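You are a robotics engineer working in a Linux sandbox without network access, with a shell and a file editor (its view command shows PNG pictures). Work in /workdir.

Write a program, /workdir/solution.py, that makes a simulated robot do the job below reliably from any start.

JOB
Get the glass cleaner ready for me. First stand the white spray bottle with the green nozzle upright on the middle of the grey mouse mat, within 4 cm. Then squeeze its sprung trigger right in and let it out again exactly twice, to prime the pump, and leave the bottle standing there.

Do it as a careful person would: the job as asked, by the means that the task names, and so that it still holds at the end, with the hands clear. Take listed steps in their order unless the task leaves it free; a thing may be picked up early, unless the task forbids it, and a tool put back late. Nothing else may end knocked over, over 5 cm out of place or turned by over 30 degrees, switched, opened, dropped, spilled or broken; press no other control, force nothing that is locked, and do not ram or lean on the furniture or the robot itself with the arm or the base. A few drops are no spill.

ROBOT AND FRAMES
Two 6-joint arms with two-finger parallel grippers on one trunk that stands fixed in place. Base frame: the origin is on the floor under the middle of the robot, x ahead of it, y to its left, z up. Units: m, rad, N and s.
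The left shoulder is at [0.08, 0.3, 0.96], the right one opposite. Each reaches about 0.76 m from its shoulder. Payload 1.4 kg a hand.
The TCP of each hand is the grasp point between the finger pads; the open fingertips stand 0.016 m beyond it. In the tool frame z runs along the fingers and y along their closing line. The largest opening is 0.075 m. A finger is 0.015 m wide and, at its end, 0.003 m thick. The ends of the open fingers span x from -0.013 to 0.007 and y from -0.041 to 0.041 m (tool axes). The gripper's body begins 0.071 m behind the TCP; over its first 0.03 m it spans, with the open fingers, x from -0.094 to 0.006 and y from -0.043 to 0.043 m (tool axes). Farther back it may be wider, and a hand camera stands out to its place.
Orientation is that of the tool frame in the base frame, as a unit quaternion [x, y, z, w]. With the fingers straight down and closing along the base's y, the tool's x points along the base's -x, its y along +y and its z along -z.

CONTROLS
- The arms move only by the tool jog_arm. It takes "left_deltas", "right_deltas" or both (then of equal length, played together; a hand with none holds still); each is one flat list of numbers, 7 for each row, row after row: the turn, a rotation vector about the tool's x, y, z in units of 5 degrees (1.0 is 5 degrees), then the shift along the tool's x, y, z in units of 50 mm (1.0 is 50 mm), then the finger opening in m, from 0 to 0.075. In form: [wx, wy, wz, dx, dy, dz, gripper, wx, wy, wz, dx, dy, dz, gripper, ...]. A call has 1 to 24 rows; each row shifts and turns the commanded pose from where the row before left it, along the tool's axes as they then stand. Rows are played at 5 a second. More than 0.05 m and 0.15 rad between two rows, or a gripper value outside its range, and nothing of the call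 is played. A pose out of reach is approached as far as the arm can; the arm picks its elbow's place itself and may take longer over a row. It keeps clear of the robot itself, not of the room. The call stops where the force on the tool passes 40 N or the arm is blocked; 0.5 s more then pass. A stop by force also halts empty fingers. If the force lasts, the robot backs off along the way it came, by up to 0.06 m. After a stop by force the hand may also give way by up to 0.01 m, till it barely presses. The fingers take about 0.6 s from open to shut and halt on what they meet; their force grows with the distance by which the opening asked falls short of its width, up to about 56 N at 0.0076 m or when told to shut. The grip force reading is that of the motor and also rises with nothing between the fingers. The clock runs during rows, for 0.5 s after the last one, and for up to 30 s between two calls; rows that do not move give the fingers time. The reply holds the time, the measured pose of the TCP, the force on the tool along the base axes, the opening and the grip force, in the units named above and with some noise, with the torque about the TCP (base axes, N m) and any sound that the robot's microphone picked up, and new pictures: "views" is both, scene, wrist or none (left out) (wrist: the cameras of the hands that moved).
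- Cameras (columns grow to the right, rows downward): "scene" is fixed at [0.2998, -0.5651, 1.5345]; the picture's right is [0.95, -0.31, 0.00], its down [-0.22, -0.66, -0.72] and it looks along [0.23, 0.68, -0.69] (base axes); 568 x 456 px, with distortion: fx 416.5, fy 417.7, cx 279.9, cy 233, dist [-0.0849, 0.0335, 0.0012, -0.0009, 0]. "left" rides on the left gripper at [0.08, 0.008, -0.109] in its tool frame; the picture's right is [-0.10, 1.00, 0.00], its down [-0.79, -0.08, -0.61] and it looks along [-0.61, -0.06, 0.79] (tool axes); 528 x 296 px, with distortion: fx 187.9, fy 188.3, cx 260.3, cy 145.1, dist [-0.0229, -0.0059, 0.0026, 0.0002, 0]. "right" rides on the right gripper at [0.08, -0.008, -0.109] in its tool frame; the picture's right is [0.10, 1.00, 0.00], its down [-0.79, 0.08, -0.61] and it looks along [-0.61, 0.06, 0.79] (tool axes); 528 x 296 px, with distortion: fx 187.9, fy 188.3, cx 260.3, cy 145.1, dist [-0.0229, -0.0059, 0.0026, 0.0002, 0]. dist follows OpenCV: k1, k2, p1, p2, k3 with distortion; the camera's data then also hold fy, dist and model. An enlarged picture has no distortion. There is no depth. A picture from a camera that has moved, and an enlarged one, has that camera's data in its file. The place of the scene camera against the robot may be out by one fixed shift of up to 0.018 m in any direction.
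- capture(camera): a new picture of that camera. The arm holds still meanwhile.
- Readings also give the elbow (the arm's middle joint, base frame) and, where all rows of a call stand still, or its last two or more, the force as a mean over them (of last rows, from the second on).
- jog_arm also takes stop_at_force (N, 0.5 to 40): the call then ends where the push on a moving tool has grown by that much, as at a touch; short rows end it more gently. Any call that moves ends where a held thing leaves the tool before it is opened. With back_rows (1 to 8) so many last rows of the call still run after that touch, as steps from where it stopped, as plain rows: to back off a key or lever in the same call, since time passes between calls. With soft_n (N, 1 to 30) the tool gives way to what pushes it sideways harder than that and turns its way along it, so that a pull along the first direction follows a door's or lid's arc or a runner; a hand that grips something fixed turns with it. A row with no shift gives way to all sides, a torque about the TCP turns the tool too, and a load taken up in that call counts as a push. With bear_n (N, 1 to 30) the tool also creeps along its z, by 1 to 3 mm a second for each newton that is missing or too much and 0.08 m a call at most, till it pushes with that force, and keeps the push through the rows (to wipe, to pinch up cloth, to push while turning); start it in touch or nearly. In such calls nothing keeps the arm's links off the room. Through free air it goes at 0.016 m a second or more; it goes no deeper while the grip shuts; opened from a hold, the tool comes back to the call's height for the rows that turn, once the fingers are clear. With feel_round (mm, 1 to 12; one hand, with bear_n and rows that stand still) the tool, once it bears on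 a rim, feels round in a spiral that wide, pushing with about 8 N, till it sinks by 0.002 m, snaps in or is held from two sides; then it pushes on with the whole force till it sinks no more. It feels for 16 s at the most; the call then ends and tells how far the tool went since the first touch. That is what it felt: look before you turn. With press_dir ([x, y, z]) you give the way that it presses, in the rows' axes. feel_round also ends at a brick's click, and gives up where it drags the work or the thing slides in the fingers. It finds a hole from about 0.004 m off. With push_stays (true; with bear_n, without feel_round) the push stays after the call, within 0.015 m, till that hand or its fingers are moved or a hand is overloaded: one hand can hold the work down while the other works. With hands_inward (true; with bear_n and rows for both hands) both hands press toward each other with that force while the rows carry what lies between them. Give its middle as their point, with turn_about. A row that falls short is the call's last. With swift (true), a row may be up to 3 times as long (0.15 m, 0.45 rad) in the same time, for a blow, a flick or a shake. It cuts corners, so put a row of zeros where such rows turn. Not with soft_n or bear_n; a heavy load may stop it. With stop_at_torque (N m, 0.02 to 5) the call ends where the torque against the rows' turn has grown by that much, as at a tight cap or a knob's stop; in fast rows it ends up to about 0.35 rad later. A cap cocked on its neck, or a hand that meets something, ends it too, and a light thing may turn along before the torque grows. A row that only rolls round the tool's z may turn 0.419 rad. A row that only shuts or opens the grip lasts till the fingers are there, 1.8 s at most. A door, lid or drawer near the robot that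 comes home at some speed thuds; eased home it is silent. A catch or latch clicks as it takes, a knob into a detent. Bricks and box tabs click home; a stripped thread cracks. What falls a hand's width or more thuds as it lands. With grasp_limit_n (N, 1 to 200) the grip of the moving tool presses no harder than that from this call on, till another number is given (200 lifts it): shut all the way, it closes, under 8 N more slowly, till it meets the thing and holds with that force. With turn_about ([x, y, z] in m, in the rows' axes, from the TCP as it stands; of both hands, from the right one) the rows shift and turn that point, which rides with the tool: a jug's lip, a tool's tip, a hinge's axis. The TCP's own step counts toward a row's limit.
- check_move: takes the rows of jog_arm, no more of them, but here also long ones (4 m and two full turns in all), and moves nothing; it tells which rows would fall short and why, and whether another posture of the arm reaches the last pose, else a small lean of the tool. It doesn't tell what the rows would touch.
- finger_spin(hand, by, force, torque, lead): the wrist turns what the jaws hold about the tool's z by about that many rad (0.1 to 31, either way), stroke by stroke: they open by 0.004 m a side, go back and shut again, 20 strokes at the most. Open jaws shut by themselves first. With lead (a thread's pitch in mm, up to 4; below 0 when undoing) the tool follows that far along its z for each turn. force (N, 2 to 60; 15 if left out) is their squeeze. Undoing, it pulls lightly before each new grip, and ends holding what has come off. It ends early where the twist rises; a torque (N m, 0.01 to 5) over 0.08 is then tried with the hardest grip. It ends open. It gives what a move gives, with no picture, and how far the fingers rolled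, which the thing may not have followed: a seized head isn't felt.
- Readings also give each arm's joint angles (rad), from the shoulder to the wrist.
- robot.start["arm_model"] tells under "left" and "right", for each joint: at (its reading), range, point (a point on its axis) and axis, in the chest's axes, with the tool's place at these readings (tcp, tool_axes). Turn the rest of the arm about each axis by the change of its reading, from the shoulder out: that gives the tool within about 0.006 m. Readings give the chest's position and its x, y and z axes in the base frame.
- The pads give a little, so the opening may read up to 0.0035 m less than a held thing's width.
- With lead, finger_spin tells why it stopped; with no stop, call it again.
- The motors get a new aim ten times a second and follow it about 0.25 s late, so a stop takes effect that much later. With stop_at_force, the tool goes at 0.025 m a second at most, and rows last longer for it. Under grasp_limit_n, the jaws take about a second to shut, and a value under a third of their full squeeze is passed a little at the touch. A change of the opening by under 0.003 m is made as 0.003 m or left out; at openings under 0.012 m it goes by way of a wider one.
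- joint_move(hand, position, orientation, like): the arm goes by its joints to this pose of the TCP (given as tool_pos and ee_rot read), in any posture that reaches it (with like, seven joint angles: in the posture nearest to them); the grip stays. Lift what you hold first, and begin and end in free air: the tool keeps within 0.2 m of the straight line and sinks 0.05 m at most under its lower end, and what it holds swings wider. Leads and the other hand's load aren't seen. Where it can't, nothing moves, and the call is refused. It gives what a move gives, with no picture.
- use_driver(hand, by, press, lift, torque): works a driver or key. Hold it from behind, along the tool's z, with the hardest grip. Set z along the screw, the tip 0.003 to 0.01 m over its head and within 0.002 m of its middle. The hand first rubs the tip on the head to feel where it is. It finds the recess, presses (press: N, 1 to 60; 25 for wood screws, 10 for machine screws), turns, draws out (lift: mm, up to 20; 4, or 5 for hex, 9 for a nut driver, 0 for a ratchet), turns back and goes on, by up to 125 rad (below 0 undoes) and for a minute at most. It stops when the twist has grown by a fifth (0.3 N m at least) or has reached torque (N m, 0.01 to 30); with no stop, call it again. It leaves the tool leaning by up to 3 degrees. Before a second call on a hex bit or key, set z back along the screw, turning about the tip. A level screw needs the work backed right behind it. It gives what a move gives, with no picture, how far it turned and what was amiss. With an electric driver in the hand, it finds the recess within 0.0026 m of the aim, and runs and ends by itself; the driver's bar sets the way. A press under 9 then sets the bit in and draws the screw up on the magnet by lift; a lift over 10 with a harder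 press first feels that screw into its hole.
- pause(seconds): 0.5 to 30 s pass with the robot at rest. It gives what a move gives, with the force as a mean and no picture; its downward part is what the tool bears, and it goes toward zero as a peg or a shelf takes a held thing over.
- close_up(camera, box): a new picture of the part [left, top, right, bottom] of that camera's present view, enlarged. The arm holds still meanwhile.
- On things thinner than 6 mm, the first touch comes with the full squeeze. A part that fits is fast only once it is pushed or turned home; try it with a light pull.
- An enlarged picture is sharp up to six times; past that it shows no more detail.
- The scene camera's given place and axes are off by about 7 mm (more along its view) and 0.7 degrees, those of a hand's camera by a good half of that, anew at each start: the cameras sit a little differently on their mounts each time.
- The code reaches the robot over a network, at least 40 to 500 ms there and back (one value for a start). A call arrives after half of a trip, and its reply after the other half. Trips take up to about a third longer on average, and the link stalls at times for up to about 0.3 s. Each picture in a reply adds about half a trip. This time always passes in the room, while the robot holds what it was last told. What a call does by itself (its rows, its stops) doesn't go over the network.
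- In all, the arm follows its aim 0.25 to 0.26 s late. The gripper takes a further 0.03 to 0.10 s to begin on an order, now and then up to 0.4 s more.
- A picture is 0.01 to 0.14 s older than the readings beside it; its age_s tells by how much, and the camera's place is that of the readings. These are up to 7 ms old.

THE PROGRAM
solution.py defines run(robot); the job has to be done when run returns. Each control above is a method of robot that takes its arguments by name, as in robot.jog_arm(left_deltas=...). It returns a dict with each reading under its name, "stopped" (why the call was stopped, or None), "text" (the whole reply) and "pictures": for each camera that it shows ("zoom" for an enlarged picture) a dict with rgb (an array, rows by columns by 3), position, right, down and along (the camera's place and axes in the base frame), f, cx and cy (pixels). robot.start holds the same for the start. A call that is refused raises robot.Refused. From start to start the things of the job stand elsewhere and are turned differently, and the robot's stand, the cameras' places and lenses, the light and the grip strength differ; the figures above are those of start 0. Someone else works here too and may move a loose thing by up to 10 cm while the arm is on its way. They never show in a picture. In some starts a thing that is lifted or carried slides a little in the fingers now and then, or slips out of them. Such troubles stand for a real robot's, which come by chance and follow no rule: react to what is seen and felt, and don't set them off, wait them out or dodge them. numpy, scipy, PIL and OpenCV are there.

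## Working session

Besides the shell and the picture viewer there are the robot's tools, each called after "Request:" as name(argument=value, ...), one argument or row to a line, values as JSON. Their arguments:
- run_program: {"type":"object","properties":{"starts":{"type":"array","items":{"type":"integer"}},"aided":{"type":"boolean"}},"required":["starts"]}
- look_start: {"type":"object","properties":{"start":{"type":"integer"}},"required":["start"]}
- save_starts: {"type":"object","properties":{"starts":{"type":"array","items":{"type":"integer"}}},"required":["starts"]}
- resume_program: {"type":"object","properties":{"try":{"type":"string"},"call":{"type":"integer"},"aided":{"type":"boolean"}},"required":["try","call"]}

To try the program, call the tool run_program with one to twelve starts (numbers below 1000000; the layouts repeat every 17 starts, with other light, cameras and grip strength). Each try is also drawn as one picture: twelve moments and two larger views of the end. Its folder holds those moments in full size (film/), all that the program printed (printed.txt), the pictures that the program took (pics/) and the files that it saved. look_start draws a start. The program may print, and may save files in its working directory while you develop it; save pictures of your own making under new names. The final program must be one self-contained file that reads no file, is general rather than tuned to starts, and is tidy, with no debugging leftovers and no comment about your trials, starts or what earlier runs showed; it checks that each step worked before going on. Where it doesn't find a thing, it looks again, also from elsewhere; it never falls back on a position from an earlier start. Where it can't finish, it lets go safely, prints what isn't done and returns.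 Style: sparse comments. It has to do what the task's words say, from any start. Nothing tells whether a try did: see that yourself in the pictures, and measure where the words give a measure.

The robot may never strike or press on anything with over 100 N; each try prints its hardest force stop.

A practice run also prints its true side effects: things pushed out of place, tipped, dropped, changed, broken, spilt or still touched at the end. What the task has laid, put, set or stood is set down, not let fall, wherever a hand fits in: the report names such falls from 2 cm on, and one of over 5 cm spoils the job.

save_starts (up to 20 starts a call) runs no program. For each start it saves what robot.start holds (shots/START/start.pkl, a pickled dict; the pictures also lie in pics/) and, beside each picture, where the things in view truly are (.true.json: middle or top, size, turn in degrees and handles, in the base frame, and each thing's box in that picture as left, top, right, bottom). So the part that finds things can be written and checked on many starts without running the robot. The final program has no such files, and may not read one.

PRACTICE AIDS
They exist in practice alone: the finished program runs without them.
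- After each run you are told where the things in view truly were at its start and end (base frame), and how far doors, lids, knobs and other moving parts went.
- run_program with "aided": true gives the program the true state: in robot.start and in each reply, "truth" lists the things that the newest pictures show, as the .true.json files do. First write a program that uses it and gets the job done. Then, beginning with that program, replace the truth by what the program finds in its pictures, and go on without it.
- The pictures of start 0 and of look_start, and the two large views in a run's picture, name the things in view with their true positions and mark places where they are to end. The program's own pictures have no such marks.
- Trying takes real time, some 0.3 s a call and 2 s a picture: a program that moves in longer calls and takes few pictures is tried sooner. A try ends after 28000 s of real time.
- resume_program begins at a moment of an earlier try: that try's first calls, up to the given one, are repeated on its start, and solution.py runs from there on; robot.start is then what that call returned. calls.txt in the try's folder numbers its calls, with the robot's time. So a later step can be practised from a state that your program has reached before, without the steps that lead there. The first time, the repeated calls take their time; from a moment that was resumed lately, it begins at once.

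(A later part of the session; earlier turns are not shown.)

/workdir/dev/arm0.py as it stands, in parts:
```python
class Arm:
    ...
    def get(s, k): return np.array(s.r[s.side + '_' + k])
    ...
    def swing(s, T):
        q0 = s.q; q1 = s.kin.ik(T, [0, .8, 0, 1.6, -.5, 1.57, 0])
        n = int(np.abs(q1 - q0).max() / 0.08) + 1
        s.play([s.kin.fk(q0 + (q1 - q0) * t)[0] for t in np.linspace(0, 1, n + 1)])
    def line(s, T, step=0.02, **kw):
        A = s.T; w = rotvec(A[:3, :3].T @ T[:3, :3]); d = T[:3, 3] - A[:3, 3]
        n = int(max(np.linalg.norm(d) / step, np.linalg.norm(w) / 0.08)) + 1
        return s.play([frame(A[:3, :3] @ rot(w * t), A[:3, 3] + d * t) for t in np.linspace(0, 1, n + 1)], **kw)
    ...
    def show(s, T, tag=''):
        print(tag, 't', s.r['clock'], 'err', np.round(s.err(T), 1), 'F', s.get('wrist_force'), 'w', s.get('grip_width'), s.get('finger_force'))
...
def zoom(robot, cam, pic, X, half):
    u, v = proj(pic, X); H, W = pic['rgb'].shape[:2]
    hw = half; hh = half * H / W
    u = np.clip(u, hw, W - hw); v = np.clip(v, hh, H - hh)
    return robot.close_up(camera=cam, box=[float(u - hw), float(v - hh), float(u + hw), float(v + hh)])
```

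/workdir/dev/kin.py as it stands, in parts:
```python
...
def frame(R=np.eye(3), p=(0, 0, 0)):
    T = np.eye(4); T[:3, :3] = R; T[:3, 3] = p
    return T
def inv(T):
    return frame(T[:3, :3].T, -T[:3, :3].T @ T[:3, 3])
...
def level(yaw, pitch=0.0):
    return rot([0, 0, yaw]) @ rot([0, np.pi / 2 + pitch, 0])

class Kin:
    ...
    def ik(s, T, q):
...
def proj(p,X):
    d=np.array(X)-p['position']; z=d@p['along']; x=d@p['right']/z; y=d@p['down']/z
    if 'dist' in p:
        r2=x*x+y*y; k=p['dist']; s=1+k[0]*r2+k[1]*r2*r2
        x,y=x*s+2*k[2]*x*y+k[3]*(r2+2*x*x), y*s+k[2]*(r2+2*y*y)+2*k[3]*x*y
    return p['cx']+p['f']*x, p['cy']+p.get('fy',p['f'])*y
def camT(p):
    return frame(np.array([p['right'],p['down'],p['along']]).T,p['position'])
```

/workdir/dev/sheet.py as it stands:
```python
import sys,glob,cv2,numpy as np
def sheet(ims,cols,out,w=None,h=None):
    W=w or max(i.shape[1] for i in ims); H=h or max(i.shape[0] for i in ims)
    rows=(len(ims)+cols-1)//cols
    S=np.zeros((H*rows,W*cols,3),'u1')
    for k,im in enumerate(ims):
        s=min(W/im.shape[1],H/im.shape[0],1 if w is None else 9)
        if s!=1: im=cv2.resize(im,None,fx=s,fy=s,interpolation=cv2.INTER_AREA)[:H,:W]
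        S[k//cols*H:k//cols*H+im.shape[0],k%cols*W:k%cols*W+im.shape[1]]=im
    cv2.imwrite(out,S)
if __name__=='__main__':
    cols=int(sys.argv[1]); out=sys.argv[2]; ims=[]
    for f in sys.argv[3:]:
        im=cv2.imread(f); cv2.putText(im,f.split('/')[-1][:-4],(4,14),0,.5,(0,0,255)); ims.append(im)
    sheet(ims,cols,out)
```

View /workdir/pics/a.png

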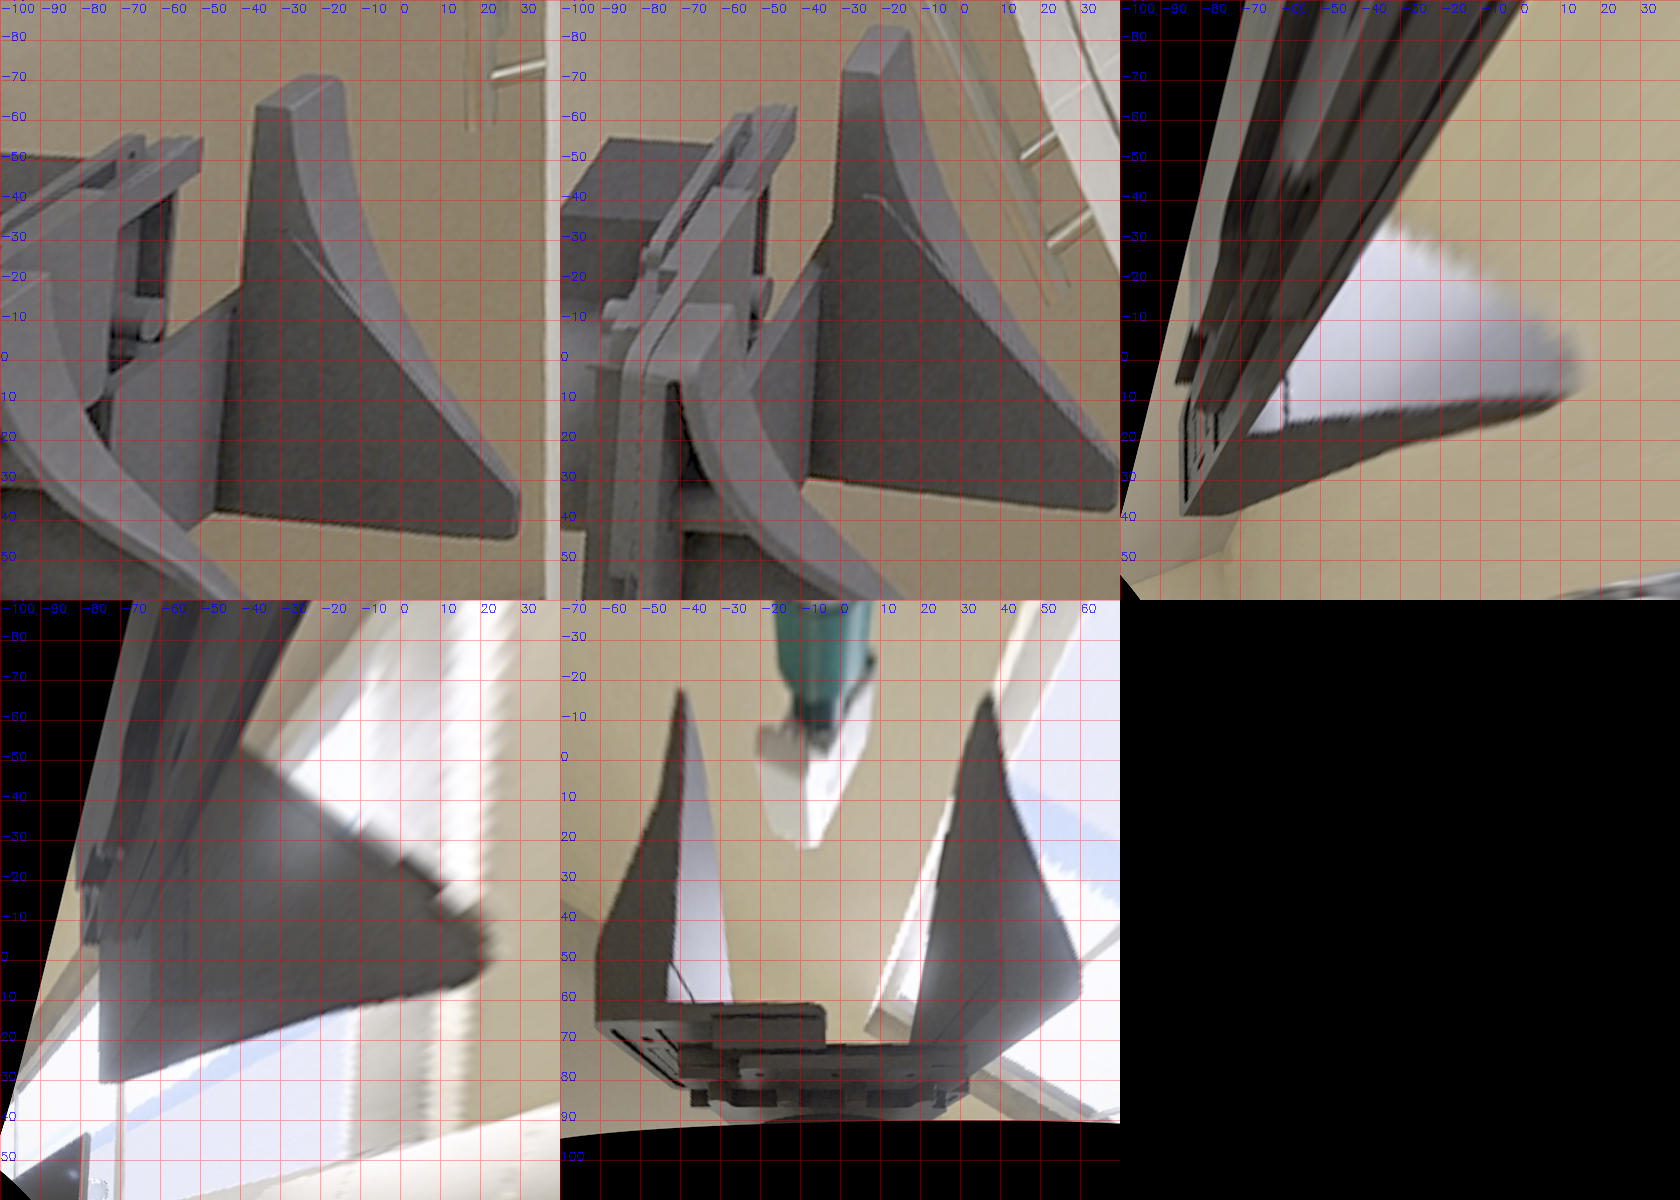

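```bash
cd /workdir/dev; python3 - <<'EOF'
from kin import *
from sheet import sheet
ims=[]
for side in ('left','right'):
  for i in range(0,12):
    s=pickle.load(open(f'../shots/{i}/start.pkl','rb'))
    p=s['pictures'][side]
    M=inv(frame(Rot.from_quat(s[side+'_ee_rot']).as_matrix(),s[side+'_tool_pos']))
    T=inv(M)
    im=cv2.resize(p['rgb'][90:240,170:380,::-1],None,fx=2,fy=2,interpolation=cv2.INTER_CUBIC)
    for y in (-.0385,.0385):
        u,v=proj(p,(T@[.005,y,.016,1])[:3]); cv2.circle(im,(int((u-170)*2),int((v-90)*2)),2,(0,0,255),-1)
    ims.append(im)
sheet(ims,4,'../pics/a.png')
EOF
```

```text
(no output)
```

View /workdir/pics/a.png

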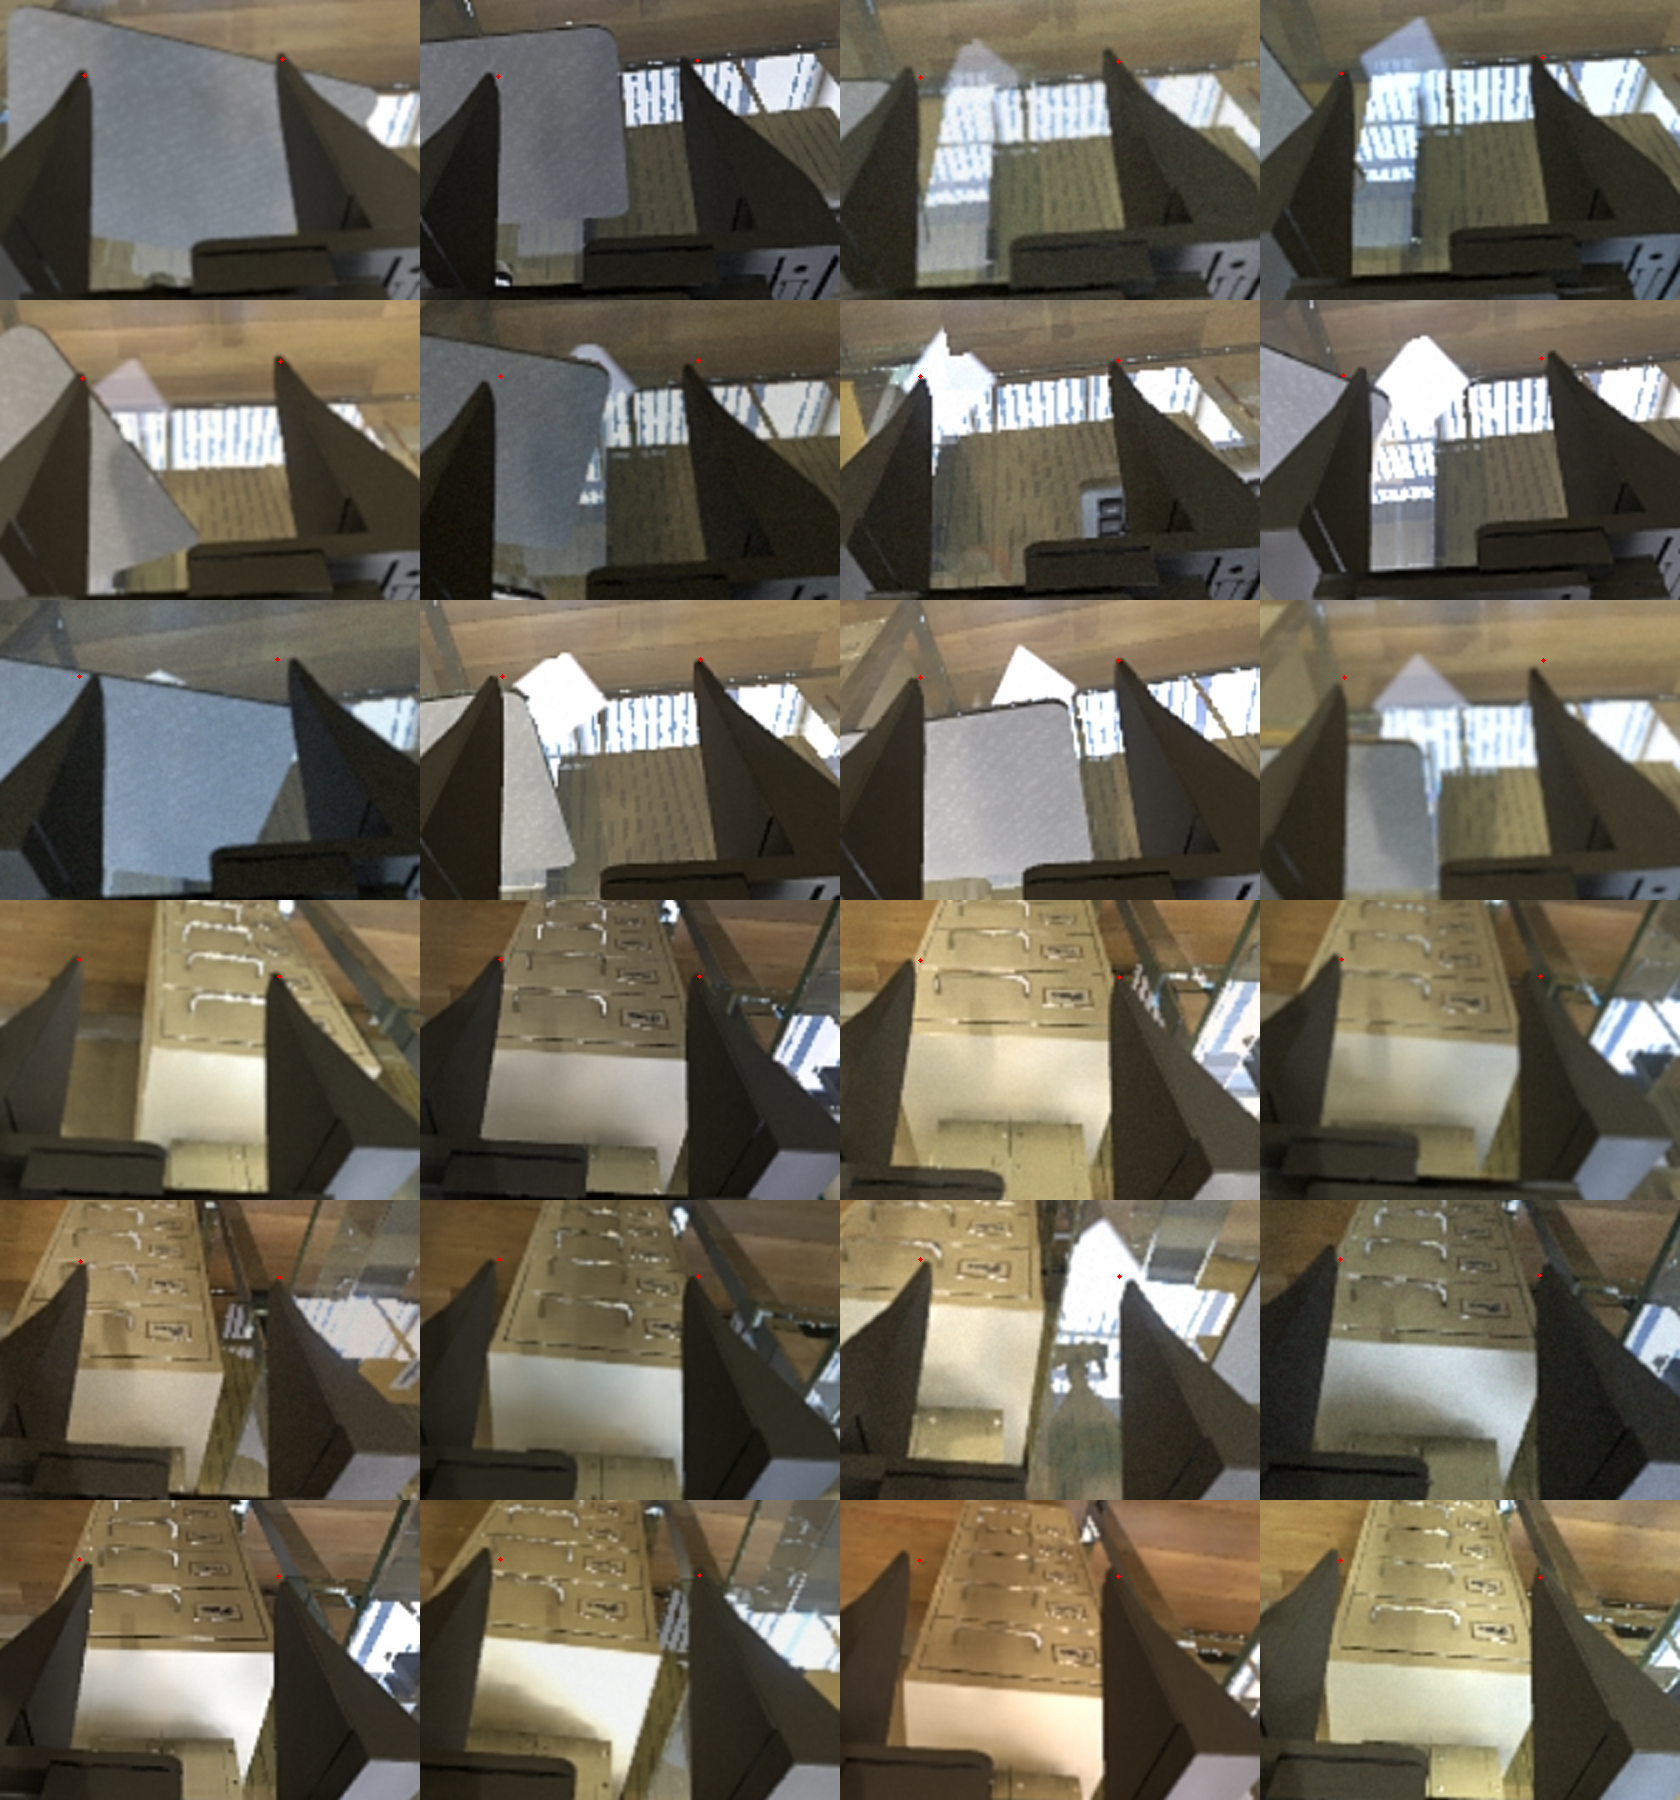

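```bash
cd /workdir; cat > dev/e2.py <<'EOF'

def run(robot):
    Tr={t['name']:t for t in robot.start['truth']}
    b=Tr['spray bottle']; nz=np.radians(b['yaw']+180); n=np.array([np.cos(nz),np.sin(nz),0])
    axis=np.array(b['centre'])-0.003*n; axis[2]=0.8
    arms={s:Arm(robot,s) for s in ('left','right')}; log=[]
    sc=robot.start['pictures']['scene']
    def rec(tag,a,r): log.append(dict(tag=tag,side=a and a.side,T=a and a.T,q=a and a.q,w=a and a.get('grip_width'),pic=list(r['pictures'].values())[0]))
    park={}
    for s,sg,yaw in (('left',1,25),('right',-1,-45)):
        a=arms[s]; R=level(np.radians(yaw)); park[s]=frame(R,np.array([.06,.3*sg,1.03])+.39*R[:,2])
        a.swing(park[s]); a.show(park[s],'park'); print(a.q)
        rec('fing',a,robot.close_up(camera=s,box=[150,90,370,214]))
    rec('scene',None,robot.capture(camera='scene'))
    rec('scenez',None,zoom(robot,'scene',sc,axis+[0,0,.2],60))
    for s,sg in (('right',-1),('left',1)):
        a=arms[s]
        rad=np.arctan2(axis[1]-.3*sg,axis[0]-.06)
        first=True
        for dy,back in ([(0,.14),(-.6,.07),(.55,.06)] if s=='right' else [(0,.16),(.45,.12)]):
            R=level(rad+dy); T=frame(R,axis+[0,0,.2]-back*R[:,2])
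            if a.kin.ik(T,[0,.8,0,1.6,-.5,1.57,0]) is None: continue
            if first: a.swing(T); first=False
            else: a.line(T)
            a.line(T); a.show(T,'go')
            p=dict(robot.start['pictures'][s]); M=inv(frame(Rot.from_quat(robot.start[s+'_ee_rot']).as_matrix(),robot.start[s+'_tool_pos']))@camT(p)
            C=a.T@M; p.update(position=C[:3,3],right=C[:3,0],down=C[:3,1],along=C[:3,2])
            rec('near',a,zoom(robot,s,p,axis+[0,0,.2],130))
        a.swing(park[s])
    pickle.dump(dict(log=log,truth=Tr,start=robot.start),open('log.pkl','wb'))
EOF
cat dev/kin.py dev/arm0.py dev/e2.py > solution.py
```

```text
(no output)
```

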